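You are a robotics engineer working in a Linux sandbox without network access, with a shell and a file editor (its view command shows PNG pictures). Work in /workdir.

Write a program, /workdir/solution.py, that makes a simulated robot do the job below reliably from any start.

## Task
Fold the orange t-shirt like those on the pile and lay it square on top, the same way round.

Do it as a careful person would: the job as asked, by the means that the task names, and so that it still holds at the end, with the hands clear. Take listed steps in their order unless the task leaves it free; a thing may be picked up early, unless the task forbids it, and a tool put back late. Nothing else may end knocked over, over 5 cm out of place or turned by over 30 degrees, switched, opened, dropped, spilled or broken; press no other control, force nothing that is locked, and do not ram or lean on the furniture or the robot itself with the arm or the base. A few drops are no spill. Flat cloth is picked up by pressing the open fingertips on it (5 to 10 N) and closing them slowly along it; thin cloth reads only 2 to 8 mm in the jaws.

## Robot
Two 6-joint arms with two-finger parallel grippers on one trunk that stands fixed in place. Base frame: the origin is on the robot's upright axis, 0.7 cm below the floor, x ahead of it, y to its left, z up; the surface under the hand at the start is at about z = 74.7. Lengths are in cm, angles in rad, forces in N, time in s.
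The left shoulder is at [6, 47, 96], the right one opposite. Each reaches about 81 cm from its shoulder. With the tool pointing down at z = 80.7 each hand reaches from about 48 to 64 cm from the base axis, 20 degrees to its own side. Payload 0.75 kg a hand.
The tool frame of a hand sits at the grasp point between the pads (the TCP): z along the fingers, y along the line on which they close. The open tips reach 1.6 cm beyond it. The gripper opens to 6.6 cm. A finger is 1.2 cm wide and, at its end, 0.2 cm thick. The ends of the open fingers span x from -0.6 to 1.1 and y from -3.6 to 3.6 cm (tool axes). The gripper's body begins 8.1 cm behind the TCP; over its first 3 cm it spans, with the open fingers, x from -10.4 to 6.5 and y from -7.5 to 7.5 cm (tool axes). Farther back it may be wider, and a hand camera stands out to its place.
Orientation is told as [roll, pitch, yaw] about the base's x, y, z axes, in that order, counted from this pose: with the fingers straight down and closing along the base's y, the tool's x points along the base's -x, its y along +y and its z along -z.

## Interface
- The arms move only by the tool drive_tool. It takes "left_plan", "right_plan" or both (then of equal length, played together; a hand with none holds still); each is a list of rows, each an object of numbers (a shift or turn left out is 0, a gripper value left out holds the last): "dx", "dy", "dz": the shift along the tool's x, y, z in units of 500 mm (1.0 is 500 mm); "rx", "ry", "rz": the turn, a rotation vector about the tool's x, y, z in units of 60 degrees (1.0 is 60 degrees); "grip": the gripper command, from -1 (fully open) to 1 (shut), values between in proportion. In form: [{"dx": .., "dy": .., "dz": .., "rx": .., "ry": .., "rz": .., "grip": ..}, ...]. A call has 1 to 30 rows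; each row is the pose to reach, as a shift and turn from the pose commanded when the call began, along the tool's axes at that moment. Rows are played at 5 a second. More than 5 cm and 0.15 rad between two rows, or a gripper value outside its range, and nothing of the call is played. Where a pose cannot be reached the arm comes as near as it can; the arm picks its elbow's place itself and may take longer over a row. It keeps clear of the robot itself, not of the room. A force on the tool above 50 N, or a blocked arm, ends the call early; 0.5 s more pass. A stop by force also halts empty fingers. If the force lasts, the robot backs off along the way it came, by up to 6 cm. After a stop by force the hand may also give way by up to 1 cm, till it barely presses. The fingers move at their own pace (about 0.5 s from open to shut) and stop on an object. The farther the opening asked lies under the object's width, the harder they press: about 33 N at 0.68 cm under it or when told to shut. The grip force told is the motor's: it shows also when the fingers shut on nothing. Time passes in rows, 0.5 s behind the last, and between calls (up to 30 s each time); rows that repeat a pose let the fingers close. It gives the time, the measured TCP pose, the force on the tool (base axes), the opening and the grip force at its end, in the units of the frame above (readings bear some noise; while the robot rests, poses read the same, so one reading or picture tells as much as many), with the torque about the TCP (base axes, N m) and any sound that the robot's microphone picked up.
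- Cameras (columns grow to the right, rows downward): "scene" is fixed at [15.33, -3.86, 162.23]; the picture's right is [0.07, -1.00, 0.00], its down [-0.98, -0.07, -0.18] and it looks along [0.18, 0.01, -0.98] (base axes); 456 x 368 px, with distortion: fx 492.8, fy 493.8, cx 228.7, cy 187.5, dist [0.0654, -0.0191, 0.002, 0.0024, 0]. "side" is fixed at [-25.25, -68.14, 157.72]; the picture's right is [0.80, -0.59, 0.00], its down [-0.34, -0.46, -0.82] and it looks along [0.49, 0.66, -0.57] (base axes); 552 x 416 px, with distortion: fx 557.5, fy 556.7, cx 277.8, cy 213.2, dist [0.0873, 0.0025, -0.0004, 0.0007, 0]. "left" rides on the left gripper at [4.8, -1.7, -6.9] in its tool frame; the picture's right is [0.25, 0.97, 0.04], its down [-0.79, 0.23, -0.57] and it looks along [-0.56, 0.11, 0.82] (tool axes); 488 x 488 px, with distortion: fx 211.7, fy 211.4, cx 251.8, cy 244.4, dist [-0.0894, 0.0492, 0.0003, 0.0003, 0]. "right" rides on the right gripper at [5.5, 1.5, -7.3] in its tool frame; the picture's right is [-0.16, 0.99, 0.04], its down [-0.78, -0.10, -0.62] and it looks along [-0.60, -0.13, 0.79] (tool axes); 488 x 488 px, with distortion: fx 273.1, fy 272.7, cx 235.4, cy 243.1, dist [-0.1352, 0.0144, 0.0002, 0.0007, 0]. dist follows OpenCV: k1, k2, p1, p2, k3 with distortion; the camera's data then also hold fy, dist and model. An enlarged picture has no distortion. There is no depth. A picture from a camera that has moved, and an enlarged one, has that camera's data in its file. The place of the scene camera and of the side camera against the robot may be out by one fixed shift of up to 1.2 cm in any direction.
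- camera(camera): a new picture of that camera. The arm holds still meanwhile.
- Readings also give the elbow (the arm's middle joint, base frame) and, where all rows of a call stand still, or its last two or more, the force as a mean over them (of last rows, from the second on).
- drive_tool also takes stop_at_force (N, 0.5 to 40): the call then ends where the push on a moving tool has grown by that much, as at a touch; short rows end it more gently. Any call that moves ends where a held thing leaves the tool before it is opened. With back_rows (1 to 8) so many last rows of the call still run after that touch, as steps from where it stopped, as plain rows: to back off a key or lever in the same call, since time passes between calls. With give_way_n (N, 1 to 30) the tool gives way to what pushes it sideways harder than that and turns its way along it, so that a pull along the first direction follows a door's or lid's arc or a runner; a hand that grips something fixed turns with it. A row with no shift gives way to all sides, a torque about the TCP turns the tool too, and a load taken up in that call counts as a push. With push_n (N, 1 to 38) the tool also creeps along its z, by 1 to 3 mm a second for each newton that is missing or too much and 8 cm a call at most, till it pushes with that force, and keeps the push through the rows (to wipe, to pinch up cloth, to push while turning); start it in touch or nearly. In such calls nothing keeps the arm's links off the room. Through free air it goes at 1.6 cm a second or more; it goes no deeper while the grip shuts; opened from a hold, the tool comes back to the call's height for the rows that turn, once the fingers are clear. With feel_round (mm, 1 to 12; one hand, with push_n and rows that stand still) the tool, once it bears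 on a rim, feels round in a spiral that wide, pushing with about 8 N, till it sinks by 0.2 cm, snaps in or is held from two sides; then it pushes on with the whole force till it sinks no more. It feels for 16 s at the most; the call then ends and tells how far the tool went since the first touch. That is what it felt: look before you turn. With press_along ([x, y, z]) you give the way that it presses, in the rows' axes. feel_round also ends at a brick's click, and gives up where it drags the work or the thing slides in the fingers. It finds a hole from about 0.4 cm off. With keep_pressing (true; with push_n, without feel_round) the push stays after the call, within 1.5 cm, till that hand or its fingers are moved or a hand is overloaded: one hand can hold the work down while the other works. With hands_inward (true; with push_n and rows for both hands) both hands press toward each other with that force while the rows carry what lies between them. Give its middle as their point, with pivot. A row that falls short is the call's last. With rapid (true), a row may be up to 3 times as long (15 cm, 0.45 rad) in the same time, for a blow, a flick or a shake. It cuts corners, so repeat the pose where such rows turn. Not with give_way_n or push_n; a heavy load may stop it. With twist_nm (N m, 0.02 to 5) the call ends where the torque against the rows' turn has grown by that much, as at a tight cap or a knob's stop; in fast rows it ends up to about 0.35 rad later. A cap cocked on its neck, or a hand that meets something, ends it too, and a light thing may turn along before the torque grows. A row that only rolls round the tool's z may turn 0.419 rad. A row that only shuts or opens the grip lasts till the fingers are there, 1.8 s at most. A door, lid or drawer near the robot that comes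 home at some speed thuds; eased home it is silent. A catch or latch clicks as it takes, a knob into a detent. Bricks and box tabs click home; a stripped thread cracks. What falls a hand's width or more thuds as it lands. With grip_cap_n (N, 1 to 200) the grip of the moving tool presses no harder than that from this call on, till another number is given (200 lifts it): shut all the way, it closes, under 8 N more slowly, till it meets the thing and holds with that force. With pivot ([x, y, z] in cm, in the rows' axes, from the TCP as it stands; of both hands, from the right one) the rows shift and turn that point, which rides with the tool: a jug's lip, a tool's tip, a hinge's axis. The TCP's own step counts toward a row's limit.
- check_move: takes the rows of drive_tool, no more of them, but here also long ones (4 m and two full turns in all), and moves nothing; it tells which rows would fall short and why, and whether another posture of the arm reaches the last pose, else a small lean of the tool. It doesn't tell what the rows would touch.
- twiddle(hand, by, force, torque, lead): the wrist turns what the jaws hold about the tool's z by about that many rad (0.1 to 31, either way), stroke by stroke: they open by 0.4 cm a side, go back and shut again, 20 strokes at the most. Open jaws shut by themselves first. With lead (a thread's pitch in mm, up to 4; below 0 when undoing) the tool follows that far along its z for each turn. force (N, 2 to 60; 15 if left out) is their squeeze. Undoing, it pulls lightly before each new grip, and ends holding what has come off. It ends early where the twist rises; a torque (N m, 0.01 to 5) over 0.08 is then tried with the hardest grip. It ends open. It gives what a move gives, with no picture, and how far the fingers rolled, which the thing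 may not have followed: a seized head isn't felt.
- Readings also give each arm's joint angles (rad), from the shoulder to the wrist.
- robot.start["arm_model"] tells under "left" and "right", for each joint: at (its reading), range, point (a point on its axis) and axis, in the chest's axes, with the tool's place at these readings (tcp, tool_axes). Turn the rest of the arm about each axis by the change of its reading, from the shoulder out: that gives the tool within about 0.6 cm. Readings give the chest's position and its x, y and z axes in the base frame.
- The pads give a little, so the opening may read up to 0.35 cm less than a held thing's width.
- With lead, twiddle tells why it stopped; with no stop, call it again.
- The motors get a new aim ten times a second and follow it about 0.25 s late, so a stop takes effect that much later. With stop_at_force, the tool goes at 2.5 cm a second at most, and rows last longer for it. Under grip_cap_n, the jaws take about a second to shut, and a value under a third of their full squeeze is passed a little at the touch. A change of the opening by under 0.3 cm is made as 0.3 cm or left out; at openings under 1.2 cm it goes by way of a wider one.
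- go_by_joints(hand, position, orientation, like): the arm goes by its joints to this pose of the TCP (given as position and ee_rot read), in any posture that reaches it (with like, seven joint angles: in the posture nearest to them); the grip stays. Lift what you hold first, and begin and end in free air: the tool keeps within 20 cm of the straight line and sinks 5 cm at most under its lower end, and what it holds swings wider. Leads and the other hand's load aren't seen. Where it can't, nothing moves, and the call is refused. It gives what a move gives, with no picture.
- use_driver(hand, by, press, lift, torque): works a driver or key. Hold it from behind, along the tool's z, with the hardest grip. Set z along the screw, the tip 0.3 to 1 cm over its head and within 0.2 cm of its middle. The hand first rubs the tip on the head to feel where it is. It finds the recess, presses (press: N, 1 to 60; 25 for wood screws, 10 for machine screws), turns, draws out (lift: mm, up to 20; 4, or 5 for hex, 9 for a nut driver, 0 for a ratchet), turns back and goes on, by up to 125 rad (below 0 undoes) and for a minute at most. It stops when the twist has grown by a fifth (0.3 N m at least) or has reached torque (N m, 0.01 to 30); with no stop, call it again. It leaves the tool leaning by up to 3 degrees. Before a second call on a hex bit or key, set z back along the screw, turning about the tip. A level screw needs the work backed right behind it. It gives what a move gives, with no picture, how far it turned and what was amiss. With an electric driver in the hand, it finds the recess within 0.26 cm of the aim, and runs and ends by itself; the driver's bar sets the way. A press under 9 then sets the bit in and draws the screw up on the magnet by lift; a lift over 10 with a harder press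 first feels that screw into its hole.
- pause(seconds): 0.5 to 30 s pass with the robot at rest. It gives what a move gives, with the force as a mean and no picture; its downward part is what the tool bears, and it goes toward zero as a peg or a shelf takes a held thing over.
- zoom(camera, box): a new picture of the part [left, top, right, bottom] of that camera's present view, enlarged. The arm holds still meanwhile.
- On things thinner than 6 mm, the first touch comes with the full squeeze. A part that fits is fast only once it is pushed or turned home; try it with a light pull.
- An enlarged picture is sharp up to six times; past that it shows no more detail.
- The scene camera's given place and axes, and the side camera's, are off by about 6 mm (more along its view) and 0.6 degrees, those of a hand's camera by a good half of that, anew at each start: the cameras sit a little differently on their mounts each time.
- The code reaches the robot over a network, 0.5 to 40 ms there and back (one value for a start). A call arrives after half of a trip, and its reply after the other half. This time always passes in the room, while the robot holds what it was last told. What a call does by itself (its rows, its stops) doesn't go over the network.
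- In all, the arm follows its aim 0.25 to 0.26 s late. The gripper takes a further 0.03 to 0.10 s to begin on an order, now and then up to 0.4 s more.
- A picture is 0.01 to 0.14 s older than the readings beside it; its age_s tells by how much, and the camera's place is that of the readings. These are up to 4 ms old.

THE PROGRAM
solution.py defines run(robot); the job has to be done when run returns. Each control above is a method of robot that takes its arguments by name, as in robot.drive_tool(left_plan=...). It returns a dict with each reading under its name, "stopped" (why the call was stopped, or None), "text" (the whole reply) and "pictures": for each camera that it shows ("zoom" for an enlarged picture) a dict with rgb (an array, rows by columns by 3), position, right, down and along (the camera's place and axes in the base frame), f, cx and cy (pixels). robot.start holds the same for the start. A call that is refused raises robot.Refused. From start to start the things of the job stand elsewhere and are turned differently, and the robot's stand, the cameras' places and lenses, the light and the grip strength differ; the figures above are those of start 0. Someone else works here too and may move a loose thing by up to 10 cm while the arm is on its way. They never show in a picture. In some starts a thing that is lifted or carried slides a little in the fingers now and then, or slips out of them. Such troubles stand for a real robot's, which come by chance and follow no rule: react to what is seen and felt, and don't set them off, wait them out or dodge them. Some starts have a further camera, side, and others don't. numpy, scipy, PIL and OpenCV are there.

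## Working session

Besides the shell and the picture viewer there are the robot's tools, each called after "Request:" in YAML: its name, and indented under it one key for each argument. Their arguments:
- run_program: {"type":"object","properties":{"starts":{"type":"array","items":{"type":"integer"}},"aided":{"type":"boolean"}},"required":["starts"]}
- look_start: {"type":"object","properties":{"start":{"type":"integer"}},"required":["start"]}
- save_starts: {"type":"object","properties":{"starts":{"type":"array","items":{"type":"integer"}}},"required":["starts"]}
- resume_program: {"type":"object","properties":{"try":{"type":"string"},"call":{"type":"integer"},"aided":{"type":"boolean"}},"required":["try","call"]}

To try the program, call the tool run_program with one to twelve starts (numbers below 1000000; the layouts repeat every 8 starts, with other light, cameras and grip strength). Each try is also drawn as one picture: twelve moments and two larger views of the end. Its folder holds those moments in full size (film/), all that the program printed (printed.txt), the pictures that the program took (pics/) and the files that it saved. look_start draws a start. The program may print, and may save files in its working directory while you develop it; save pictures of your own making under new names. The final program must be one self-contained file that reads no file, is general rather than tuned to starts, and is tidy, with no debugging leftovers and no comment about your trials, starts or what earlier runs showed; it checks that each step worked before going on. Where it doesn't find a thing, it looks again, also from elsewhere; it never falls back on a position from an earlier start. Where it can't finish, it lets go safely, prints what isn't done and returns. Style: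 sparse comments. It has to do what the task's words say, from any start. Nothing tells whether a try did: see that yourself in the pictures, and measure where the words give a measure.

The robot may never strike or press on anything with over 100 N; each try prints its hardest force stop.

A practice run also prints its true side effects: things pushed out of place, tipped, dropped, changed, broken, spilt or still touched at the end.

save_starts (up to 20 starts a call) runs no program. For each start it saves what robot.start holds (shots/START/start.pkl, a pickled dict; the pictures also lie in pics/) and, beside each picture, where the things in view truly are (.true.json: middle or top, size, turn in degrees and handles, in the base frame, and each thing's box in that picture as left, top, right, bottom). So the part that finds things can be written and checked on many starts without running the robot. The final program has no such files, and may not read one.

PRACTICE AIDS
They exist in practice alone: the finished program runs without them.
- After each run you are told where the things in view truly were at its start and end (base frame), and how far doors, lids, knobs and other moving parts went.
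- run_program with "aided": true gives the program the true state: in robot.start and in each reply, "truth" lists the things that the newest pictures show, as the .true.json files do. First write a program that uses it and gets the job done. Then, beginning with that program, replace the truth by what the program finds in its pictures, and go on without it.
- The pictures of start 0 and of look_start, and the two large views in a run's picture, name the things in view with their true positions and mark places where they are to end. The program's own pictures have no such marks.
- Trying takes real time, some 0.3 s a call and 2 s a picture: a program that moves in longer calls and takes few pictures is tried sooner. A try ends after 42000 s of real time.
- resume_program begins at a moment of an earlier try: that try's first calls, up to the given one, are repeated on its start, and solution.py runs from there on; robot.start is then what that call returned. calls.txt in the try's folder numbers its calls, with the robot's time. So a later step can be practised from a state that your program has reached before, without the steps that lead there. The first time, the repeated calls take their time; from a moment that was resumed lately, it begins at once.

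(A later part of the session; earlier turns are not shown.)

```bash
cd /workdir/dev; cat vision.py scene.py
```

```text
SCALE = 5
X_MAX, X_MIN, Y_MAX, Y_MIN = 88, 12, 64, -72
GRID = np.stack(np.meshgrid(X_MAX - np.arange((X_MAX - X_MIN) * SCALE) / SCALE,
                            Y_MAX - np.arange((Y_MAX - Y_MIN) * SCALE) / SCALE, indexing='ij'), -1).astype('f4')


def to_world(pixels):
    return np.array([X_MAX, Y_MAX]) - np.asarray(pixels, float)[..., ::-1] / SCALE


def to_pixels(xy):
    return ((np.array([X_MAX, Y_MAX]) - np.asarray(xy, float)) * SCALE)[..., ::-1]


def sample(image, xy):
    p = to_pixels(xy)
    return ndimage.map_coordinates(image, [np.atleast_1d(p[..., 1]), np.atleast_1d(p[..., 0])], order=1, mode='nearest')


def disc(radius):
    size = 2 * int(round(radius * SCALE)) + 1
    return cv2.getStructuringElement(cv2.MORPH_ELLIPSE, (size, size))


def morph(mask, operation, radius):
    return cv2.morphologyEx(mask.astype('u1'), operation, disc(radius)) > 0


def blur(image, cm):
    return cv2.GaussianBlur(image.astype('f4'), (0, 0), cm * SCALE)


def polygon(points):
    image = np.zeros(GRID.shape[:2], 'u1')
    cv2.fillPoly(image, [np.round(to_pixels(points) * 16).astype('i4')], 1, shift=4)
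    return image > 0


def blobs(mask, least):
    labels, count = ndimage.label(mask)
    sizes = np.bincount(labels.ravel(), minlength=count + 1)
    return [labels == i for i in np.argsort(-sizes) if i and sizes[i] >= least * SCALE ** 2]


def area(mask):
    return mask.sum() / SCALE ** 2


def outline(mask):
    contour = max(cv2.findContours(mask.astype('u1'), cv2.RETR_EXTERNAL, cv2.CHAIN_APPROX_NONE)[0], key=len)
    return to_world(contour[:, 0])


class View:
    """Enlarged pictures from one camera place, with the correction of that place."""

    def __init__(self, tiles, tool=None):
        self.tiles, self.tool = tiles, tool
        self.origin = np.array(tiles[0]['position'], float)
        self.pivot = self.origin if tool is None else tool[0]
        self.spread = np.repeat([.012, .9] if tool is None else [.07, .4], 3)
        self.error = np.zeros(6)

    def place(self, error=None):
        error = self.error if error is None else error
        spin = turn(error[:3])
        return self.pivot + spin @ (self.origin - self.pivot) + error[3:], spin

    def ground(self, rays, z, error=None):
        centre, spin = self.place(error)
        rays = rays @ spin.T
        return centre[:2] + rays[:, :2] * (z - centre[2]) / rays[:, 2:]

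    def rays(self, xy, z, error=None):
        centre, spin = self.place(error)
        return (np.column_stack([xy, np.full(len(xy), z)]) - centre) @ spin

    def flat(self, z):
        """The picture laid onto the level z, and where it shows that level."""
        rays = self.rays(GRID.reshape(-1, 2), z).astype('f4')
        free = np.ones(len(rays), bool)
        if self.tool is not None:
            pos, rot = self.tool
            fingers = np.cross(rot[:, 1], pos + rot @ [1.5, 0, TIP + .2] - self.origin)
            free = rays @ fingers * (rot[:, 0] @ fingers) > 0
        total, weight = np.zeros((*GRID.shape[:2], 3), 'f4'), np.zeros(GRID.shape[:2], 'f4')
        for tile in self.tiles:
            depth = np.maximum(rays @ np.float32(tile['along']), 1e-3)
            u = (rays @ np.float32(tile['right']) / depth * tile['f'] + tile['cx']).reshape(weight.shape).astype('f4')
            v = (rays @ np.float32(tile['down']) / depth * tile['f'] + tile['cy']).reshape(weight.shape).astype('f4')
            rows, columns = tile['rgb'].shape[:2]
            inside = np.clip(np.minimum(np.minimum(u, columns - 1 - u), np.minimum(v, rows - 1 - v)) - 1, 0, 30)
            rgb = cv2.remap(cv2.GaussianBlur(tile['rgb'], (0, 0), .6), u, v, cv2.INTER_LINEAR).astype('f4')
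            inside *= free.reshape(weight.shape) & (rgb.max(2) > 2)
            shared = (inside > 0) & (weight > 0)
            if shared.sum() > 200:
                rgb *= total[shared].sum(0) / (rgb[shared] * weight[shared, None]).sum(0)
            total += rgb * inside[..., None]
            weight += inside
        return total / np.maximum(weight, 1e-6)[..., None], weight > 0

    def find_grain(self, z):
        rgb, seen = self.flat(z)
        seen = seen & (rgb.max(2) > 40)
        red = chroma(rgb)[..., 0]
        bare = morph(seen & (abs(red - np.median(red[seen])) < .17), cv2.MORPH_ERODE, .8)

        def mean(image, cm):
            return blur(image * bare, cm) / (blur(bare, cm) + 1e-4)
        grey = np.log(rgb.mean(2) + 4)
        grain = (mean(grey, .16) - mean(grey, .8)) * bare
        self.grain, self.bare, self.rgb = grain / np.sqrt(mean(grain ** 2, 2.4) + 1e-5), bare, rgb

    def classify(self, z, table):
        """Which parts of the level z show cloth, the print's green, or bare table."""
        self.rgb, seen = self.flat(z)
        self.seen = seen = morph(seen, cv2.MORPH_ERODE, .4)
        tint, light = chroma(self.rgb), self.rgb.max(2)
        sample = seen & table & (light > 40)
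        if area(sample) < 50:
            self.cloth = self.green = self.print = self.clear = sample & False
            return
        wood = sample & (tint[..., 0] < np.percentile(tint[sample, 0], 25) + .12)
        self.green = sample & (tint[..., 0] < min(np.median(tint[wood, 0]) - .15, .02)) & (tint[..., 1] > .35)
        tint -= np.median(tint[wood], 0)
        red = sample & (tint[..., 0] > .25)
        orange = np.median(tint[red], 0) if area(red) > 30 else np.array([.4, .4])
        weights = orange * [1, .25]
        share = tint @ (weights / (weights @ orange))
        cloth = morph(seen & (share > .55) & (tint[..., 0] > .12), cv2.MORPH_OPEN, .2)
        self.green = morph(morph(self.green, cv2.MORPH_CLOSE, .6), cv2.MORPH_OPEN, .4) & morph(cloth, cv2.MORPH_DILATE, 5)
        self.cloth = ndimage.binary_fill_holes(morph(cloth | self.green, cv2.MORPH_CLOSE, .3))
        self.print = morph(self.cloth & ~cloth, cv2.MORPH_OPEN, 1)
        self.clear = seen & ~self.cloth & (abs(share) < .55) & (light > .35 * np.median(light[wood]))

    def features(self):
        image = np.clip(128 + 45 * self.grain, 0, 255).astype('u1')
        points, looks = cv2.SIFT_create(contrastThreshold=.02, edgeThreshold=30).detectAndCompute(image, self.bare.astype('u1'))
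        return to_world(np.reshape([p.pt for p in points], (-1, 2)) - .25), looks


def match_features(a, b):
    """Rough pairs of table points, found however far the views are off."""
    (spots_a, looks_a), (spots_b, looks_b) = a, b
    if min(len(spots_a), len(spots_b)) < 10:
        return np.zeros((0, 2, 2))
    pairs = np.reshape([(spots_a[m.queryIdx], spots_b[m.trainIdx]) for m, n in cv2.BFMatcher().knnMatch(looks_a, looks_b, k=2)
                        if m.distance < .85 * n.distance], (-1, 2, 2))
    pairs = pairs[np.linalg.norm(pairs[:, 0] - pairs[:, 1], axis=1) < 16]
    if len(pairs) < 12:
        return pairs[:0]
    good = cv2.findHomography(pairs[:, 0], pairs[:, 1], cv2.RANSAC, .45)[1]
    return pairs[good[:, 0] > 0] if good is not None and good.sum() >= 12 else pairs[:0]


def match_patches(a, b, reach):
    """Exact pairs of table points in two views that agree to within reach."""
    h, w, r = 12, 20, int(reach * SCALE)
    shared = cv2.blur((a.bare & b.bare).astype('f4'), (2 * w + 1, 2 * h + 1))
    pairs = []
    for row in range(h + r, shared.shape[0] - h - r, 16):
        for column in range(w + r, shared.shape[1] - w - r, 24):
            if shared[row, column] < .9:
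                continue
            score = cv2.matchTemplate(b.grain[row - h - r:row + h + r + 1, column - w - r:column + w + r + 1],
                                      a.grain[row - h:row + h + 1, column - w:column + w + 1], cv2.TM_CCOEFF_NORMED)
            _, best, _, (u, v) = cv2.minMaxLoc(score)
            if best < .65 or not (0 < u < 2 * r and 0 < v < 2 * r):
                continue
            n = score[v - 1:v + 2, u - 1:u + 2]
            mixed = (n[2, 2] + n[0, 0] - n[0, 2] - n[2, 0]) / 4
            bend = np.array([[n[1, 0] + n[1, 2] - 2 * best, mixed], [mixed, n[0, 1] + n[2, 1] - 2 * best]])
            if np.linalg.det(bend) > 1e-5:
                fine = np.linalg.solve(bend, [(n[1, 0] - n[1, 2]) / 2, (n[0, 1] - n[2, 1]) / 2])
                pairs.append(to_world([[column, row], np.array([column + u - r, row + v - r]) + fine]))
    return np.reshape(pairs, (-1, 2, 2))


def adjust(free, links, z, z_spread, noise):
    """Correct the free views' places and the table's height so that paired points coincide."""
    links = [(a, b, a.rays(pairs[:, 0], z), b.rays(pairs[:, 1], z)) for a, b, pairs in links if len(pairs) >= 3]
    if not links:
        return z

    def residuals(x):
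        errors = {v: x[6 * i:6 * i + 6] for i, v in enumerate(free)}
        gaps = []
        for a, b, rays_a, rays_b in links:
            rays = b.rays(a.ground(rays_a, x[-1], errors.get(a)), x[-1], errors.get(b))
            gaps.append((rays * rays_b[:, 2:] / rays[:, 2:] - rays_b)[:, :2])
        gaps = np.concatenate(gaps) / [noise, 3 * noise]
        gaps /= np.sqrt(1 + soft * np.sum(gaps ** 2, axis=1, keepdims=True) ** power)
        return np.concatenate([gaps.ravel(), *[errors[v] / v.spread for v in free], [(x[-1] - z) / z_spread]])
    x = np.concatenate([*[v.error for v in free], [z]])
    for soft, power in ((1, .5), (.25, .9)):
        x = least_squares(residuals, x, x_scale='jac', max_nfev=20, ftol=1e-4).x
    for i, v in enumerate(free):
        v.error = x[6 * i:6 * i + 6]
    return x[-1]


def register(free, known, z, z_spread, rough=True):
    """Bring views into line with each other and with known ones; gives the table's height and the matched points."""
    couples = [(a, b) for i, a in enumerate(free) for b in known + free[:i]]
    for view in free:
        view.find_grain(z)
    if rough:
        found = {view: view.features() for view in known + free}
        adjust(free, [(a, b, match_features(found[a], found[b])) for a, b in couples], z, z_spread, .2)
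    for reach, noise in ((2.5, .1), (1.2, .05)):
        for view in free:
            view.find_grain(z)
        links = [(a, b, match_patches(a, b, reach)) for a, b in couples]
        z = adjust(free, links, z, z_spread, noise)
    for view in free:
        view.find_grain(z)
    return z, links
PRINT_OFFSET = 3.6


def chroma(rgb):
    logs = np.log(blur(rgb, .15) + 4)
    return logs[..., :2] - logs[..., 1:]


def frame(angle):
    return np.array([[np.cos(angle), np.sin(angle)], [-np.sin(angle), np.cos(angle)]])


def middle(mask):
    return GRID[mask].mean(0).astype(float)


def hull(points):
    return cv2.convexHull(np.float32(points))[:, 0].astype(float)


def depth_inside(corners, points):
    """How far points lie inside a convex polygon (negative: outside)."""
    edges = np.roll(corners, -1, 0) - corners
    normals = edges[:, ::-1] * [-1, 1] / np.linalg.norm(edges, axis=1, keepdims=True)
    normals *= np.sign(np.sum(normals * (corners.mean(0) - corners), axis=1, keepdims=True))
    return (np.asarray(points) @ normals.T - np.sum(normals * corners, axis=1)).min(-1)


def find_table(views, spots):
    """Corners of the table: its grain is alike in all views only as far as its top goes."""
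    agree, weight = np.zeros((2, *GRID.shape[:2]), 'f4')
    for i, a in enumerate(views):
        for b in views[:i]:
            agree += a.grain * b.grain
            weight += (a.grain ** 2 + b.grain ** 2) / 2 * (a.bare & b.bare)
    inner = polygon(hull(spots))
    slopes = np.concatenate([np.stack(np.gradient(v.grain), -1)[inner & v.bare] for v in views])
    axes = frame(wrap(heading(np.linalg.eigh(slopes.T @ slopes)[1][:, 1]), np.pi / 2))
    local, held = GRID @ axes.T, spots @ axes.T
    low, high = np.percentile(held, [8, 92], axis=0)
    steps = sum(np.linalg.norm(np.gradient(blur(np.log(v.rgb + 4), .3), axis=(0, 1)), axis=(0, 3)) * morph(v.rgb.max(2) > 0, cv2.MORPH_ERODE, 1.2)
                for v in views)
    limits = np.zeros((2, 2))
    for k in (0, 1):
        band = (local[..., 1 - k] > low[1 - k]) & (local[..., 1 - k] < high[1 - k])
        for j, (sign, begin) in enumerate(((-1, low[k]), (1, high[k]))):
            bins = np.floor(2 * sign * (local[..., k] - begin)).astype(int) + 8
            use = band & (bins >= 0)
            a, w, step = (np.convolve(np.bincount(bins[use], v[use], 400), np.ones(3), 'same') for v in (agree, weight, steps))
            end = 8 + np.argmax(((a < .3 * w) | (w < 20))[8:])
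            limits[j, k] = begin + sign * (end - 15.5 + np.argmax(step[end - 8:end + 8])) / 2
    return np.array([[limits[i, 0], limits[j, 1]] for i, j in ((0, 0), (1, 0), (1, 1), (0, 1))]) @ axes


class Block:
    """A stack of folded cloth as an upright box; angle is the heading of its collar end."""

    def __init__(self, centre, angle, length, width, height, guessed=False):
        self.centre, self.angle = np.array(centre, float), angle
        self.length, self.width, self.height = length, width, height
        self.axes, self.guessed = frame(angle), guessed

    def moved(self, pose, guessed=True):
        return Block(pose.origin, pose.angle, self.length, self.width, self.height, guessed)

    def corners(self, margin=0):
        half = np.array([self.length, self.width]) / 2 + margin
        return self.centre + np.array([[1, 1], [-1, 1], [-1, -1], [1, -1]]) * half @ self.axes

    def shadow(self, view, z, margin=0):
        """The part of the table that the block hides from a view."""
        eye, corners = view.place()[0], self.corners(margin)
        return hull([*corners, *(eye[:2] + (corners - eye[:2]) * (eye[2] - z) / (eye[2] - z - self.height - margin))])


def rim(view, mask):
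    """Points where mask borders on bare table in a view."""
    edge = morph(mask, cv2.MORPH_DILATE, .2) & ~mask
    return GRID[edge & view.clear][::2].astype(float)


def fit_block(views, z, guess, spread, reach=3.5):
    """The block whose outline suits all views best, and the share of the outline that lies on it."""
    start = np.array([*guess.centre, guess.angle, guess.length, guess.width, guess.height])
    x = start
    for reach, noise in ((reach, 1.), (2., .3)):
        rims = []
        for view in views:
            points = rim(view, view.cloth)
            points = points[depth_inside(Block(x[:2], *x[2:]).shadow(view, z), points) > -reach]
            rims.append(points[depth_inside(hull([*points, x[:2]]), points) < 3 * noise] if len(points) > 10 else points)

        def gaps(x):
            block = Block(x[:2], *x[2:])
            return np.concatenate([depth_inside(block.shadow(v, z), points) + .1 for v, points in zip(views, rims)])

        def residuals(x):
            g = gaps(x) / noise
            return np.concatenate([.3 * g / (1 + g ** 2) ** .4, (x - start) / spread])
        x = least_squares(residuals, x, diff_step=1e-3, x_scale=[1, 1, .1, 1, 1, 1], max_nfev=25).x
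    g = gaps(x)
    return Block(x[:2], *x[2:]), np.sum(abs(g) < .7) / (len(g) + 20)


def limes(view, z, height):
    """Middles and radii of the whole, round green prints that a view shows, taken to lie at height."""
    eye, found = view.place()[0], []
    shrink = (eye[2] - z - height) / (eye[2] - z)
    for blob in blobs(view.print, 35):
        centre, radius = cv2.minEnclosingCircle(np.float32(outline(blob)))
        if area(blob) > .72 * np.pi * radius ** 2 and view.cloth[morph(blob, cv2.MORPH_DILATE, .4)].all():
            found.append((eye[:2] + (middle(blob) - eye[:2]) * shrink, np.sqrt(area(blob) / np.pi) * shrink))
    return found


def find_block(views, z, like, near=None):
    """A folded shirt of about the size `like`, found by its print; None if no view shows one."""
    inside = np.any([v.cloth for v in views], 0) & ~np.any([v.clear for v in views], 0)
    spots, best = [], (None, .4)
    for lime, radius in (found for view in views for found in limes(view, z, like.height)):
        if any(distance(lime, s) < 3 for s in spots) or (near is not None and distance(lime, near) > 18):
            continue
        spots.append(lime)

        def placed(angle):
            return Block(lime + PRINT_OFFSET * frame(angle)[0], angle, like.length, like.width, like.height)

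        def cover(block):
            return 2 * inside[polygon(block.corners())].mean() - inside[polygon(block.corners(2))].mean()
        block = fit_block(views, z, max(map(placed, np.arange(0, 2 * np.pi, .1)), key=cover), [5, 5, .5, 2, 2, 1])[0]
        angle = block.angle + np.pi / 2 * np.round(wrap(heading(block.centre - lime) - block.angle) / (np.pi / 2))
        guess = Block(block.centre, wrap(angle), like.length, like.width, like.height)
        block, quality = fit_block(views, z, guess, [5, 5, .5, 1, 1, .5])
        if quality > best[1]:
            best = block, quality
    return best[0]


def follow_block(views, z, pile):
    """Where the pile stands with the shirt on it, given about where it should."""
    inside = np.any([v.cloth for v in views], 0) & ~np.any([v.clear for v in views], 0) & polygon(pile.corners(10))
    guesses = [Block(centre, pile.angle + spin, pile.length, pile.width, pile.height + 2.5)
               for centre in (pile.centre, middle(inside | polygon(pile.corners(-9)))) for spin in (0, -.4, .4)]
    block, quality = max((fit_block(views, z, guess, [5, 5, .5, .5, .5, .7]) for guess in guesses), key=lambda fit: fit[1])
    log('follow', quality, block.length, block.width, block.height)  #D
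    return pile.moved(Pose(*block.centre, block.angle), False) if quality > .3 else None


class Sight:
    """What one round of views shows of the shirt."""

    def __init__(self, views, z, table, pile=None):
        self.views = views
        free = [v.seen & ~polygon(pile.shadow(v, z, .8)) if pile else v.seen for v in views]
        cloth = np.any([v.cloth & f for v, f in zip(views, free)], 0) & ~np.any([v.clear for v in views], 0)
        cloth &= morph(table, cv2.MORPH_DILATE, 6)
        parts = [b for b in blobs(morph(morph(cloth, cv2.MORPH_OPEN, .3), cv2.MORPH_CLOSE, 1), 15) if area(b & table) > 15]
        self.mask = ndimage.binary_fill_holes(parts[0]) if parts else cloth & False
        self.face_up = max(area((v.green | v.print) & f & self.mask) for v, f in zip(views, free)) > 15
        self.area = area(self.mask)
        self.depth = blur(ndimage.distance_transform_edt(self.mask) - ndimage.distance_transform_edt(~self.mask), .3) / SCALE

    def inward(self, xy, radius):
        """Direction into the cloth at a point of its outline."""
        return unit(middle((distance(GRID, xy) < radius) & self.mask) - xy)

    def tips(self):
        """Corners of the outline, the sharpest first."""
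        points = outline(self.mask)
        filled = sample(cv2.filter2D(self.mask.astype('f4'), -1, disc(3) / disc(3).sum()), points)
        rank = np.argsort(np.argsort(filled))
        peaks = np.flatnonzero(rank == ndimage.minimum_filter1d(rank, 6 * SCALE, mode='wrap'))
        return points[peaks[np.argsort(rank[peaks])][:13]]

    def edge(self, start, way):
        """The last point of the cloth on a ray that starts inside it."""
        points = start + np.outer(np.arange(0, 40, .1), way)
        return points[np.argmax(sample(self.depth, points) < 0)]

    def sides_at(self, pose, places):
        """For each place along the shirt, how far the cloth goes across: to the near side and to the far side."""
        return np.array([[pose.local(self.edge(pose.world([a, 0]), s * pose.axes[1]))[1] for s in (1, -1)] for a in places])

    def ends_at(self, pose, places, start):
        """For each place across the shirt, how far the cloth goes along: to the collar's end and to the other."""
        return np.array([[pose.local(self.edge(pose.world([start, c]), s * pose.axes[0]))[0] for s in (1, -1)] for c in places])
```

```bash
cd /workdir/dev; cat shirt.py; cat build.sh shim.py known.py mkknown.py callno.py exp.py; cat summ.sh both.sh show.py snaps.py
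```

```text
# Half of the flat shirt: along (from the neck towards the collar's side) and across.
NAPE, NECK, SHOULDER, CUFF, UNDERCUFF, ARMPIT, HEM, HEM_MIDDLE = HALF = np.array(
    [[-1.5, 0], [0, 5.3], [-4.8, 14.7], [-14, 26.3], [-21, 21], [-19.8, 17], [-46.6, 16.5], [-46.6, 0]])
ROOM = np.array([[0, 27], [-22, 27], [-22, 17], HEM])


class Pose:
    """Where the shirt lies: its neck, and the heading from the hem to the neck."""

    def __init__(self, x, y, angle):
        self.origin, self.angle, self.axes = np.array([x, y]), wrap(angle), frame(angle)

    def world(self, points):
        return self.origin + np.asarray(points) @ self.axes

    def local(self, points):
        return (np.asarray(points) - self.origin) @ self.axes.T


def along(corners, side=1):
    """Points one centimetre apart on a run of the half outline, each with its outward normal."""
    rows = []
    for a, b in zip(corners, corners[1:]):
        count = max(1, int(round(distance(a, b))))
        rows += [[a + (b - a) * (i + .5) / count, unit(b - a)[::-1] * [1, -1]] for i in range(count)]
    return np.array(rows) * [1, side]


def misfit(sight, pose, marks):
    """Distance of each mark from the outline, the more where the outline faces another way."""
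    points, normals = pose.world(marks[:, 0]), marks[:, 1] @ pose.axes
    facing = (sample(sight.depth, points - normals) - sample(sight.depth, points + normals)) / 2
    return np.hypot(sample(sight.depth, points), 2 * (1 - facing))


def refine(sight, pose, marks):
    x = [*pose.origin, pose.angle]
    for noise in (2, .8):
        x = least_squares(lambda x: sample(sight.depth, Pose(*x).world(marks[:, 0])), x, loss='cauchy', f_scale=noise,
                          x_scale=[1, 1, .04], diff_step=1e-3, max_nfev=30).x
    return Pose(*x)


class Side:
    """One side of the shirt, from its hem corner to its cuff; sign is that of its across values."""

    def __init__(self, pose, sign, cuff, hem, sleeve):
        self.pose, self.sign, self.cuff, self.hem, self.sleeve = pose, sign, cuff, hem, sleeve


def find_sides(sight):
    """Stretches of the outline that run straight from a corner to an armpit and on round a sleeve."""
    ring = ndimage.gaussian_filter1d(outline(sight.mask), 2, axis=0, mode='wrap')
    sides = []
    for tip in sight.tips():
        for way in (1, -1):
            run = np.roll(ring, -np.argmin(distance(ring, tip)), 0)[::way]
            lengths = np.cumsum(distance(run, np.roll(run, 1, 0)))
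            run = np.column_stack([np.interp(np.arange(0, 60, .5), lengths, values) for values in run.T])
            seam = run[10:36]
            axis = np.linalg.svd(seam - seam.mean(0))[2][0]
            axes = frame(heading(axis * np.sign(axis @ (seam[-1] - seam[0]))))
            sign = -np.sign(np.sum(sample(sight.depth, seam + axes[1]) - sample(sight.depth, seam - axes[1])))
            corner = seam.mean(0) + axes[0] * ((tip - seam.mean(0)) @ axes[0])
            pose = Pose(*(corner - HEM * [1, sign] @ axes), heading(axes[0]))
            a, c = (pose.local(run) * [1, sign]).T
            top = 44 + np.argmax((c + .25 * a)[44:105])
            armpit = np.argmax(c[42:74] - c[32:64] > 3) + 32
            straight = np.ptp(c[10:36]) < 1.5 and -5 < c[0] - HEM[1] < 2.5
            sleeve = c[armpit + 10] - c[armpit] > 3 and top - armpit < 44 and 21 < c[top] < 33 and -28 < a[top] < -7
            if straight and sleeve and all(distance(run[top], s.cuff) > 4 or s.sign != sign for s in sides):
                sides.append(Side(pose, sign, run[top], tip, run[top + 10]))
    return sides


class Body:
    """A shirt whose hem and side seams lie flat; lists hold its left and its right part, seen from the hem."""

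    def __init__(self, sight, pose, marks):
        self.pose = pose
        ring = outline(sight.mask)
        a, c = pose.local(ring).T
        self.hems = [ring[np.argmax(s * c - a - 99 * (a > -36))] for s in (1, -1)]
        self.cuffs = [ring[np.argmax(s * c + .25 * a - 99 * (a < -28))] for s in (1, -1)]
        self.spans = abs(pose.local(self.cuffs)[:, 1])
        shoulders = np.concatenate([along([NECK, SHOULDER], s) for s in (1, -1)])
        self.lacking = -sample(sight.depth, pose.world(shoulders[:, 0])).reshape(2, -1).mean(1)
        tops = sight.ends_at(pose, np.outer((1, -1), (4, 5, 6, 12, 13, 14)).ravel(), -24)[:, 0].reshape(2, 2, 3).mean(2)
        self.slopes = tops[:, 0] - tops[:, 1]
        self.surplus = area(sight.mask & ~morph(polygon(pose.world([*ROOM, *ROOM[::-1] * [1, -1]])), cv2.MORPH_DILATE, 2))
        self.fit = np.mean(misfit(sight, pose, marks) < 1.8) - self.surplus / 200


def find_body(sight):
    """The flat body between two corners that lie a hem's width apart, or None."""
    marks = np.concatenate([along([ARMPIT - [6, 0], HEM, HEM_MIDDLE], s) for s in (1, -1)])
    bodies = []
    for left, right in permutations(sight.tips(), 2):
        if 26 < distance(left, right) < 39:
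            angle = heading(left - right) - np.pi / 2
            bodies.append(Body(sight, refine(sight, Pose(*(left + right) / 2 - HEM[0] * frame(angle)[0], angle), marks), marks))
    return max((body for body in bodies if body.fit > .55), key=lambda body: body.fit, default=None)
#!/bin/bash
cd /workdir/dev
for f in "$@"; do cat $f.py; echo; echo; done > ../solution.py
python3 -m py_compile ../solution.py && wc -l ../solution.py; rm -rf ../__pycache__
class Shim:
    def __init__(self, robot):
        self._r = robot
        self.start = {'chest position': [0, 0, 96], **robot.start}
        self.start['arm_model'] = {n: {'point': [None, [6, 47 * s, 0]]} for n, s in (('left', 1), ('right', -1))}
        self.start['pictures'] = {k: {'rgb': np.zeros(s)} for k, s in (('scene', (368, 456)), ('left', (488, 488)), ('right', (488, 488)), ('side', (416, 552)))}
        log('start keys', list(robot.start))
    def __getattr__(self, k): return getattr(self._r, k)


def run(robot):
    try: main(Shim(robot))
    except Exception:
        import traceback; log(traceback.format_exc()); print(traceback.format_exc()[-150:])
    pickle.dump(TRACK, open('track.pkl', 'wb')); log('real', time.time() - T0)
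def begin(robot, covered=False):
    job = Job(robot); job.covered = covered
    job.table = np.array([[23.86, -60.39], [84.59, -58.77], [81.65, 51.58], [20.93, 49.96]]); job.top = polygon(job.table); job.z = 74.920; job.rig.floor = job.z - .6
    job.pile = Block([48.19, -40.18], -0.0518, 21.88, 19.54, 4.70); p = Block([48.42, -26.16], -0.5657, 21.72, 20.21, 5.12); job.home = Pose(*p.centre, p.angle)
    job.known = V = job.shoot(PILE_STATIONS)
    for v, e in zip(V, [[0.0019, 0.0028, 0.0044, 0.0081, -0.2535, -0.7098], [0.0238, -0.0508, 0.0286, 0.1676, -0.4252, -0.1059], [0.0104, -0.0065, 0.0144, 0.2019, 0.2175, 0.3593], [0.0209, -0.046, 0.0315, 0.1023, -0.5559, -0.0445], [0.0079, -0.0093, 0.016, -0.0498, 0.2809, 0.3454], [0.0175, -0.0475, 0.0261, 0.0229, -0.3347, 0.1636], [0.005, -0.0106, 0.0168, -0.3057, 0.335, 0.325], [-0.002, -0.0147, 0.0155, -0.2674, 0.3768, 0.2481], [0.0029, -0.0139, 0.0157, 0.1266, 0.1557, 0.3301]]): v.error = np.array(e); v.find_grain(job.z)
    return job, job.interpret(V, 'survey')
import sys,glob,pickle,numpy as np
# known.py for resumes: mkknown.py RUN start [look]
d=glob.glob(f'/workdir/runs/{sys.argv[1]}_*start{sys.argv[2]}')[0]
s=pickle.load(open(glob.glob(d+'/look01*.pkl')[0],'rb')); p=s['pile']
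q=pickle.load(open(glob.glob(d+'/look%02d*.pkl'%int(sys.argv[3]))[0],'rb'))['pile']
blk=lambda p:'Block(%s, %.4f, %.2f, %.2f, %.2f)'%(np.round(p['centre'],2).tolist(),p['angle'],p['length'],p['width'],p['height'])
open('/workdir/dev/known.py','w').write(f'''def begin(robot, covered=False):
    job = Job(robot); job.covered = covered
    job.table = np.array({s['table'].round(2).tolist()}); job.top = polygon(job.table); job.z = {s['z']:.3f}; job.rig.floor = job.z - .6
    job.pile = {blk(q)}; p = {blk(p)}; job.home = Pose(*p.centre, p.angle)
    job.known = V = job.shoot(PILE_STATIONS)
    for v, e in zip(V, {[np.round(v[2],4).tolist() for v in s['views']]}): v.error = np.array(e); v.find_grain(job.z)
    return job, job.interpret(V, 'survey')
''')
import sys,glob,re
# the call after which each full look's last picture was taken
d=glob.glob(f'/workdir/runs/{sys.argv[1]}_*start{sys.argv[2]}')[0]
C=[l.split() for l in open(d+'/calls.txt')]; s=''.join({'zoom':'z','drive_tool':'d','go_by_joints':'j','camera':'c'}.get(c[3],'?') for c in C)
looks=[l.split()[1:3] for l in open(d+'/log.txt') if l.startswith('LOOK') and l.split()[2] not in ('trail','face','drawn')]
M=list(re.finditer('zzzz(dzzzz){3}',s))[-len(looks):]
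print(' '.join(f'{n}{t}:{C[m.start()-1][0]}' for (n,t),m in zip(looks,M)))
def main(robot):
    job, sight = begin(robot)
    def peek(tag):
        if tag == 'slid': return
        job.glance(tag)
        if tag in ('over', 'wiped'): job.snap(tag, 'left', job.left.fingertips, 18); job.snap(tag, 'right', job.right.fingertips, 18)
        else: Bench.peek(job, tag, True)
    job.peek = peek
    body = find_body(sight); line = job.pile.width / 2 - .3
    job.fold_side(sight, body.pose, 1, line, (2, 1.9))
    pose = job.fold_second_side(body.pose, line)
    pose = job.fold_hem(pose)
    job.lay_on_pile(pose)
    job.overhang()
#!/bin/bash
for k in $(ls -d /workdir/runs/$1*); do echo $(basename $k | sed 's/.*start//'): $(awk '/^LOOK/{if ($3=="open"||$3=="survey") printf "%s ", $5; else if ($3!="trail" && $3!="face" && $3!="drawn") printf "%s ", $3} /^DO /{printf "%s ", ($2=="loosen")?"L":($2=="lay_taut")?"C":($2=="open_out")?"H":$2} /^SETBACK|^MISSED|^FAILED|^DONE|Error/{printf "[%s] ", $0} /^real/{printf "%.0fmin", $2/60}' $k/log.txt); done
#!/bin/bash
# both.sh RUN start snap-regex px cols : looks and snaps on one sheet
cd /workdir/dev; python3 show.py ${SC:-1} ${LC:-4} $1:$2:${LK:-*}; cp ../m.png ../m1.png; python3 snaps.py $1_start$2 "$3" $4 $5; python3 - <<'F'
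import cv2,numpy as np
a=cv2.imread('/workdir/m1.png'); b=cv2.imread('/workdir/m.png'); w=max(a.shape[1],b.shape[1]); cv2.imwrite('/workdir/m.png',np.vstack([np.pad(i,((0,0),(0,w-i.shape[1]),(0,0))) for i in (a,b)]))
F
exec(open('/workdir/dev/off.py').read())
# show.py scale cols RUN:start:n ...
ims=[]; x1,x0,y1,y0=(float(v) for v in os.environ.get('BOX','80,20,30,-30').split(','))
for a in sys.argv[3:]:
    r,k,n=a.split(':')
    for f in sorted(glob.glob(f'/workdir/runs/{r}_*start{k}/look{n if not n.isdigit() else "%02d"%int(n)}*.jpg')):
        im=cv2.imread(f)[int((88-x1)*5):int((88-x0)*5),int((64-y1)*5):int((64-y0)*5)]; sc=float(sys.argv[1]); im=cv2.resize(im,None,fx=sc,fy=sc,interpolation=cv2.INTER_CUBIC if sc>1 else cv2.INTER_AREA)
        s=f.split('start')[-1].replace('/look',' ')[:-4]; cv2.putText(im,s,(2,14),0,.5,(255,255,255),3); cv2.putText(im,s,(2,14),0,.5,(0,0,0),1); ims.append(im)
cols=int(sys.argv[2]); print(len(ims)); ims+=[ims[0]*0]*(-len(ims)%cols)
cv2.imwrite('/workdir/m.png',np.vstack([np.hstack(ims[i:i+cols]) for i in range(0,len(ims),cols)]))
import sys,glob,cv2,numpy as np,re
fs=[f for d in sys.argv[1].split(',') for f in sorted(glob.glob(f'/workdir/runs/{d}*/snap*.jpg')) if re.search(sys.argv[2],f.split('/')[-1])]; n=int(sys.argv[3]); cols=int(sys.argv[4])
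ims=[]
for f in fs:
    im=cv2.resize(cv2.imread(f),(n,n),interpolation=cv2.INTER_AREA); cv2.putText(im,f.split('/')[-2].split('start')[-1]+' '+f.split('snap')[-1][:-4],(2,12),0,.45,(255,255,255),1); ims.append(im)
ims+=[ims[0]*0]*(-len(ims)%cols); cv2.imwrite('/workdir/m.png',np.vstack([np.hstack(ims[i:i+cols]) for i in range(0,len(ims),cols)]))
```

View /workdir/start0/pics/000_side.png

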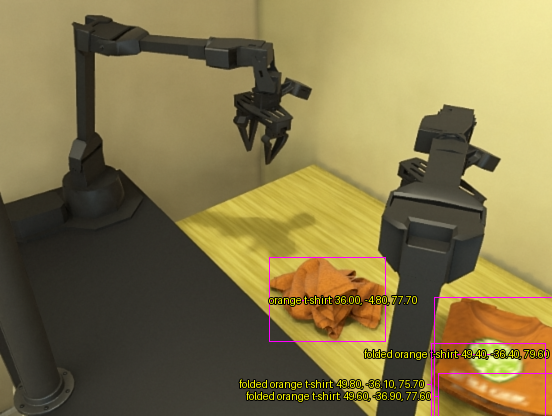

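```bash
cd /workdir; ls runs | awk -F_ '{a[$1]=a[$1]" "$2$3$4$5} END{for(k in a) print k, a[k]}' | sort | cut -c1-90 | tail -24; cat dev/exp8.py; ls runs/033* | head -40
```

```text
018  start21
019  start21
020  start21
021  start21
022  start21
023  start21
024  start21
025  start21
026  start21
027  start21
028  start32 start33 start34 start35 start36 start37 start38 start39 start40 start41 start
029  start21
030  start21
031  start21
032  start21
033  start21
034  start21
035  start48 start49 start50 start51 start52 start53 start54 start55 start56 start57 start
036  start57
037  start57
038  start57
039  start57
040  start64 start65 start66 start67 start68 start69 start70 start71 start74 start77 start
041  start80 start81 start82 start83 start84 start85 start86 start87 start88 start89 start
def wheel(job, start, end, held):
    spin = wrap(end.angle - start.angle)
    poses = [Pose(*start.origin + t * (end.origin - start.origin), start.angle + t * spin) for t in np.linspace(0, 1, 25)]
    def goal(h, p, q, t):
        spot = at(p.world(np.array(q) * (1 + .02 * t)), job.z + .3)
        rot = h.first_to_reach(spot, (upright(h.outward(spot), tilt) for tilt in np.arange(0, 1.1, .01)))
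        return spot - TIP * rot[:, 2], rot
    rows = [{h: goal(h, p, q, t) for h, q in zip(job.hands, held)} for p, t in zip(poses, np.linspace(0, 1, 25))]
    g = opening(1.5)
    job.rig.move({h: [(p + 12 * UP, r, g), (p + 3.5 * UP, r)] for h, (p, r) in rows[0].items()}, rest=1)
    job.rig.steer({h: (p + .5 * UP, r) for h, (p, r) in rows[0].items()})
    off = {h: h.pos - rows[0][h][0] - 1.2 * UP for h in job.hands}
    job.press([{h: (p + off[h], r, g) for h, (p, r) in row.items()} for row in rows[:1] * 3 + rows], 3)
    job.rig.move({h: [(h.pos - at(h.lag, -3), None), (h.pos - at(h.lag, -12), None)] for h in job.hands}, step=2)

def main(robot):
    job, sight = begin(robot, 21, Stacker)
    job.slide_pile(Pose(50, -41, 0))
    sight = job.look('parked', PILE_STATIONS)
    for centre, angle, held in (((46, 8), 0.05, ((14, -8), (-18, 10))), ((48, 6), np.pi / 2, ((15, 12), (-18, -12))), (None, 0, 0)):
        body = find_body(sight)
        here = Pose(*body.pose.world([-23, 0]), body.pose.angle)
        log('BODY', here.origin, np.degrees(here.angle), sight.share, body.spans, body.lacking, '->', centre, np.degrees(angle))
        if centre:
            wheel(job, here, Pose(*centre, angle), held)
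            sight = job.look('slid')
calls.txt
film
film.png
log.txt
look01_survey.jpg
look01_survey.pkl
look02_parked.jpg
look02_parked.pkl
look03_slid.jpg
look03_slid.pkl
look04_slid.jpg
look04_slid.pkl
pics
printed.txt
solution.py
track.pkl
```

```bash
cd /workdir; for r in runs/02[4-9]* runs/03[0-4]*; do echo $r $(ls $r | grep snap | sed 's/snap[0-9]*_//; s/.jpg//' | uniq | tr '\n' ' ' | cut -c1-120); done | awk 'NF>1' | tail -20; grep -n -A12 "^packet" runs/041_start89/log.txt | cut -c1-330 | head -30
```

```text
runs/024_start21 shut lifted above edge half lain end
runs/025_start21 shut lifted above half lain end back
runs/026_start21 lifted
runs/027_start21 lifted above half lain end pushed back
356:packet [48.02  0.36] -3.0613925967885893 size 23.8 20.2 fill 0.95 [[10.8, 11.9, 11.9, 11.8, 11.7, 11.9, 12.1, 10.7], [-11.4, -11.7, -11.8, -11.8, -11.8, -11.9, -12.1, -12.2]] [[9.8, 9.9, 10.1, 10.1, 10.2, 10.2, 10.2, 10.3], [-9.4, -9.5, -9.7, -10.0, -10.2, -10.5, -10.8, -11.0]] ([[36.2, -8.2, 78.0], [57.4, -11.1, 75.3], [57.
357-  l t376.5 (2s) cmd [48.1  0.6 82.2] err [-0.3  0.7 -1.2] F [-8.3  9.5  1. ] gap 6.56 
358-  l t377.3 (4s) cmd [48.3 -0.1 80.4] err [-0.1  0.6 -1.1] F [-1.8  2.8  1.7] gap 6.56 
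359-  l t382.0 (94s) cmd [37.9 25.2 79.2] err [ 0.2 -1.  -2. ] F [ 5.5 -5.   6.3] gap 6.54 {'push_n': 4}
360-  l t384.0 (19s) cmd [38.1 24.2 90.2] err [-0.3  0.3 -2.4] F [ 0.3  0.3 -3.3] gap 6.56 
361-  r t386.5 (1s) cmd [ 47.2 -41.9  84.7] err [-0.  -0.2 -0.2] F [2.1 0.  3.3] gap 6.58 
362-  r t387.3 (1s) cmd [ 47.3 -41.7  81.9] err [-0.1 -0.2 -0.1] F [ 1.6 -0.6  2.1] gap 6.58 
363-  r t392.8 (17s) cmd [40.6 -4.3 80.7] err [ 0.8 -1.4 -1.3] F [ -5.  -12.2   6. ] gap 6.57 {'push_n': 4}
364-  r t394.8 (6s) cmd [41.4 -5.7 91.3] err [-0.5 -0.4 -2.1] F [-1.1 -0.4 -3.3] gap 6.58 
365-  l t399.7 (5s) cmd [ 30.  45. 112.] err [ 0.2 -0.3 -1.8] F [ 0.5 -0.9 -3.2] gap 6.56 
366-  r t399.7 (5s) cmd [ 30. -45. 112.] err [0.2 0.3 0.1] F [ 3.  -0.6  1.8] gap 6.58 
367-  l t403.4 (1s) cmd [ 34.  21. 119.] err [ 0.1  0.2 -0.6] F [-5.4  5.1 -6.2] gap 6.56 
368-  r t403.4 (1s) cmd [ 34. -21. 119.] err [ 0.  -0.  -0.8] F [-6.7 -6.2 -9.4] gap 6.58 
--
376:packet [38.1  24.18] 89.39703882067525 size 24.2 20.7 fill 0.95 [[10.8, 11.9, 11.7, 11.8, 12.0, 12.4, 12.3, 11.1], [-11.6, -11.9, -12.2, -12.2, -12.1, -12.3, -12.2, -12.2]] [[10.4, 10.4, 10.6, 10.6, 10.6, 10.5, 10.3, 10.2], [-9.2, -9.4, -9.7, -10.1, -10.5, -10.8, -11.2, -11.3]] ([[27.2, 33.2, 76.2], [28.1, 11.8, 76.6], [46.8
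377-  l t411.0 (2s) cmd [ 44.   24.  100.9] err [-0.2 -0.2 -0.3] F [ 0.2 -0.9  2.1] gap 6.56 
378-pinch left [44.33 15.21] 89 [ -16.  -17. -176.]
379-pinch right [30.53 15.36] 89 [ 19. -31. -10.]
380-  l t414.5 (8s) cmd [45.   9.7 81.3] err [-0.2  0.4 -0.9] F [-9.5  9.2  1.7] gap 5.96 
381-  r t414.5 (8s) cmd [29.1  9.9 81.1] err [-0.  -0.3 -0.8] F [1.3 2.8 2.5] gap 6.18 
382-  l t415.3 (10s) cmd [45.2 11.3 78.9] err [-0.4  0.1 -0.8] F [-10.    8.2   3.1] gap 5.95 
383-  r t415.3 (10s) cmd [29.2 12.2 78.6] err [-0.  -0.9 -1.3] F [ -2.4 -12.2   2.8] gap 6.18 
384-  l t416.0 (12s) cmd [45.5 11.6 78.8] err [-0.5 -0.1 -0.9] F [ 2.9 -3.2  1.2] gap 5.95 
385-  r t416.0 (12s) cmd [29.2 12.9 79.1] err [ 0.  -0.8 -1.3] F [ -2.7 -14.2   1.9] gap 6.18 
386-  l t418.7 (69s) cmd [44.6 13.4 77. ] err [-0. -0. -0.] F [-1.1 -0.4  1.1] gap 1.32 {'push_n': 6}
387-  r t418.7 (69s) cmd [30.  15.2 77. ] err [-0. -0. -0.] F [-1.   1.7  0.2] gap 1.10 {'push_n': 6}
388-  ! stopped in row 9 (right hand): the held thing left the tool; the commanded pose is now the measured one ['right hand out of reach, approached as far as the arm can: row 8 (row 8: joint 2 at its end (1 is at the shoulder); short by 0.1 cm and 0.0 rad)', 'stopped in row 9 (right hand): the held thing left the tool; the com
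```

```bash
cd /workdir; for r in runs/00[1-9]* runs/01* runs/02[0-3]*; do echo $r $(ls $r | grep snap | sed 's/snap[0-9]*_//; s/.jpg//' | uniq | tr '\n' ' ' | cut -c1-120); done | awk 'NF>1' | tail -24; for r in 020 021 022; do echo == $r; sed -n '/^def main/,$p' runs/${r}_start21/solution.py | cut -c1-220 | head -32; done
```

```text
runs/008_start21 top_l top_r down_l down_r open_l open_r wiped_l wiped_r top_l top_r down_l down_r open_l open_r wiped_l wiped_r top down
runs/009_start21 before after top down wiped before after slid shut over half laid out patted
runs/012_start21 hung over wiped
runs/013_start21 hung dragged over wiped over wiped drawn over wiped shoved
runs/014_start21 wiped shoved slid shut above lain out shoved end
runs/015_start21 heml hemr drawnl drawnr overl overr overl overr wipedl wipedr slid shut lifted above lain out shoved end
runs/016_start21 ashut ah8 ah15 ah22 ah29 aend
runs/017_start21 bshut bh8 bh15 bh22 bh29 bend
runs/018_start21 cshut ch8 ch15 ch22 ch29 cend
runs/019_start21 over slid shut lifted above lain end
runs/021_start21 over
runs/022_start21 over slid shut lifted above lain end
runs/023_start21 before after slid shut lifted above half lain end
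== 020
def main(robot):
    job = Stacker(robot); L, R = job.hands; rig = job.rig
    table, z, ERRORS = DATA[21 if robot.start['clock'] < 228 else 18]; log('clock', robot.start['clock'])
    job.table = np.array(table); job.top = polygon(job.table); job.z = 74.2 if type(robot._r).__name__ == 'Mock' else z; rig.floor = job.z - .6
    job.known = V = job.shoot(True)
    if type(robot._r).__name__ != 'Mock':
        for v, e in zip(V, ERRORS): v.error = np.array(e); v.find_grain(job.z)
        log([len(p) for a, b, p in register(V[7:], V[:7], job.z, .01)[1]], [v.error for v in V[6:]])
    sight = job.interpret(V, 'survey')
    def peek(tag):
        if tag == 'over' and L.pos[2] < job.z + 9: job.snap(tag, 'scene', (L.pos + R.pos) / 2, 56)
    job.late = False
    job.peek = peek
    if robot.start['clock'] > 228:
        job.turn_over(sight, find_sides(sight)[0]); sight = job.look('over'); log([(s.sign, s.pose.angle) for s in find_sides(sight)], sight.face_up)
    side = next(s for s in find_sides(sight) if job.lies_open(sight, s))
    pose = job.fold_hem(*job.fold_far(job.fold_near(sight, side)))
    crease, length, width = job.packet(job.look('hem'), pose)
    expect(length < 26, 'long')
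    job.watch(L, (58, 34, 90), (42, 5, 85))
    def peek(tag):
        if tag in ('slid', 'shut'): job.snap(tag, 'left', R.fingertips, 20)
        if tag == 'lifted': job.snap(tag, 'left', R.fingertips - 10 * UP, 36); job.park([L])
        if tag in ('slid', 'shut', 'lifted', 'out', 'shoved'): return
        job.watch(L, (54, 22, 92), at(job.pile.centre, job.z + 12))
        job.snap(tag, 'left', at(job.pile.centre, job.z + (14 if tag == 'above' else 6)), 36); job.snap(tag, 'scene', at(job.pile.centre, job.z + 8), 38)
    job.peek = peek; job.offset = 0
    job.lay_on_pile(crease, length)
    job.square_up(job.overhang())
    job.overhang(); peek('end')


== 021
def main(robot):
    job = Stacker(robot); L, R = job.hands; rig = job.rig
    table, z, ERRORS = DATA[21 if robot.start['clock'] < 228 else 18]; log('clock', robot.start['clock'])
    job.table = np.array(table); job.top = polygon(job.table); job.z = 74.2 if type(robot._r).__name__ == 'Mock' else z; rig.floor = job.z - .6
    job.known = V = job.shoot(True)
    if type(robot._r).__name__ != 'Mock':
        for v, e in zip(V, ERRORS): v.error = np.array(e); v.find_grain(job.z)
        log([len(p) for a, b, p in register(V[7:], V[:7], job.z, .01)[1]], [v.error for v in V[6:]])
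    sight = job.interpret(V, 'survey')
    def peek(tag):
        if tag == 'over' and L.pos[2] < job.z + 9: job.snap(tag, 'scene', (L.pos + R.pos) / 2, 56)
    job.late = False
    job.peek = peek
    if robot.start['clock'] > 228:
        job.turn_over(sight, find_sides(sight)[0]); sight = job.look('over'); log([(s.sign, s.pose.angle) for s in find_sides(sight)], sight.face_up)
    side = next(s for s in find_sides(sight) if job.lies_open(sight, s))
    pose = job.fold_hem(*job.fold_far(job.fold_near(sight, side)))
    crease, length, width = job.packet(job.look('hem'), pose)
    expect(length < 26, 'long')
    job.watch(L, (58, 34, 90), (42, 5, 85))
    def peek(tag):
        if tag in ('slid', 'shut'): job.snap(tag, 'left', R.fingertips, 20)
        if tag == 'lifted': job.snap(tag, 'left', R.fingertips - 10 * UP, 36); job.park([L])
        if tag in ('slid', 'shut', 'lifted', 'out', 'shoved'): return
        job.watch(L, (54, 22, 92), at(job.pile.centre, job.z + 12))
        job.snap(tag, 'left', at(job.pile.centre, job.z + (14 if tag == 'above' else 6)), 36); job.snap(tag, 'scene', at(job.pile.centre, job.z + 8), 38)
    job.peek = peek; job.offset = 0
    job.lay_on_pile(crease, length)
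    job.square_up(job.overhang())
    job.overhang(); peek('end')


== 022
def main(robot):
    job = Stacker(robot); L, R = job.hands; rig = job.rig
    table, z, ERRORS = DATA[21 if robot.start['clock'] < 228 else 18]; log('clock', robot.start['clock'])
    job.table = np.array(table); job.top = polygon(job.table); job.z = 74.2 if type(robot._r).__name__ == 'Mock' else z; rig.floor = job.z - .6
    job.known = V = job.shoot(True)
    if type(robot._r).__name__ != 'Mock':
        for v, e in zip(V, ERRORS): v.error = np.array(e); v.find_grain(job.z)
        log([len(p) for a, b, p in register(V[7:], V[:7], job.z, .01)[1]], [v.error for v in V[6:]])
    sight = job.interpret(V, 'survey')
    def peek(tag):
        if tag == 'over' and L.pos[2] < job.z + 9: job.snap(tag, 'scene', (L.pos + R.pos) / 2, 56)
    job.late = False
    job.peek = peek
    if robot.start['clock'] > 228:
        job.turn_over(sight, find_sides(sight)[0]); sight = job.look('over'); log([(s.sign, s.pose.angle) for s in find_sides(sight)], sight.face_up)
    side = next(s for s in find_sides(sight) if job.lies_open(sight, s))
    pose = job.fold_hem(*job.fold_far(job.fold_near(sight, side)))
    crease, length, width = job.packet(job.look('hem'), pose)
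    expect(length < 26, 'long')
    if crease.origin[1] < job.pile_edge + 15:
        job.shove(crease.world([-2, 0]), crease.world([job.pile_edge + 16 - crease.origin[1], 0]), .5); crease, length, width = job.packet(job.look('shoved'), pose)
    job.watch(L, (58, 34, 90), (42, 5, 85))
    def peek(tag):
        if tag in ('slid', 'shut'): job.snap(tag, 'left', R.fingertips, 20)
        if tag == 'lifted': job.snap(tag, 'left', R.fingertips - 10 * UP, 36); job.park([L])
        if tag in ('slid', 'shut', 'lifted', 'out', 'shoved'): return
        job.watch(L, (54, 22, 92), at(job.pile.centre, job.z + 12))
        job.snap(tag, 'left', at(job.pile.centre, job.z + (14 if tag == 'above' else 6)), 36); job.snap(tag, 'scene', at(job.pile.centre, job.z + 8), 38)
    job.peek = peek; job.offset = 0
    job.lay_on_pile(crease, length)
    job.square_up(job.overhang())
    job.overhang(); peek('end')
```

```bash
cd /workdir/dev; python3 snaps.py 015,016,017,018 "slid|shut|lifted|above|lain|h8|h15|h22|h29|end" 230 6; cp ../m.png ../m1.png; python3 snaps.py 019,022,023,024 "slid|shut|lifted|above|lain|end" 230 7; sed -n '/^def main/,$p' ../runs/018_start21/solution.py | cut -c1-200 | sed -n 6,30p
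```

```text
    def see(tag):
        job.snap(V + tag, 'left', at(R.fingertips, (R.fingertips[2] + z) / 2 + 2), 34)
    roll = np.pi / 2
    def hanging(xy, height): return {R: R.tilted(at(xy, z + height), crease.angle - np.pi, turn(-roll * UP))}
    if V == 'a':
        rot = upright(crease.angle, 1.05) @ turn(roll * UP)
        pos = at(crease.origin, z) - 2 * w3 - (TIP * rot[:, 2] - 3.6 * rot[:, 1] * np.sign(rot[2, 1]))
        rig.move({R: [(pos + 26 * UP, upright(R.outward(pos) - .6)), (pos + 22 * UP, rot, OPEN), (pos + 4 * UP, rot)]})
        rig.steer({R: (pos + UP, rot)})
        rig.move({R: [(R.pos - UP, None)]}, step=.3)
        rig.move({R: [(R.pos + 4.2 * w3 - .3 * UP, None), (R.pos + 3.7 * w3, None, SHUT)]}, step=.8, rest=2)
        see('shut'); start = R.fingertips[:2]
        for d, h in ((4, 8), (10, 15), (13, 22), (8, 29)):
            job.carry(hanging(start + d * way, h), step=2); see('h%d' % h)
    if V == 'b':
        spot = crease.world([4.5, 0])
        rot = upright(crease.angle, .3) @ turn(roll * UP)
        job.pinch({R: (spot, way)}, 6.5, {R: rot})
        see('shut'); start = R.fingertips[:2]
        for d, h in ((3, 8), (7, 15), (9, 22), (4, 29)):
            job.carry(hanging(start + d * way, h), step=2); see('h%d' % h)
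    if V == 'c':
        spot = crease.world([4, -1.2])
        rot = upright(crease.angle - np.pi / 2, .8) @ turn([-.13, 0, 0])
        job.pinch({R: (spot, way)}, 6.5, {R: rot})
```

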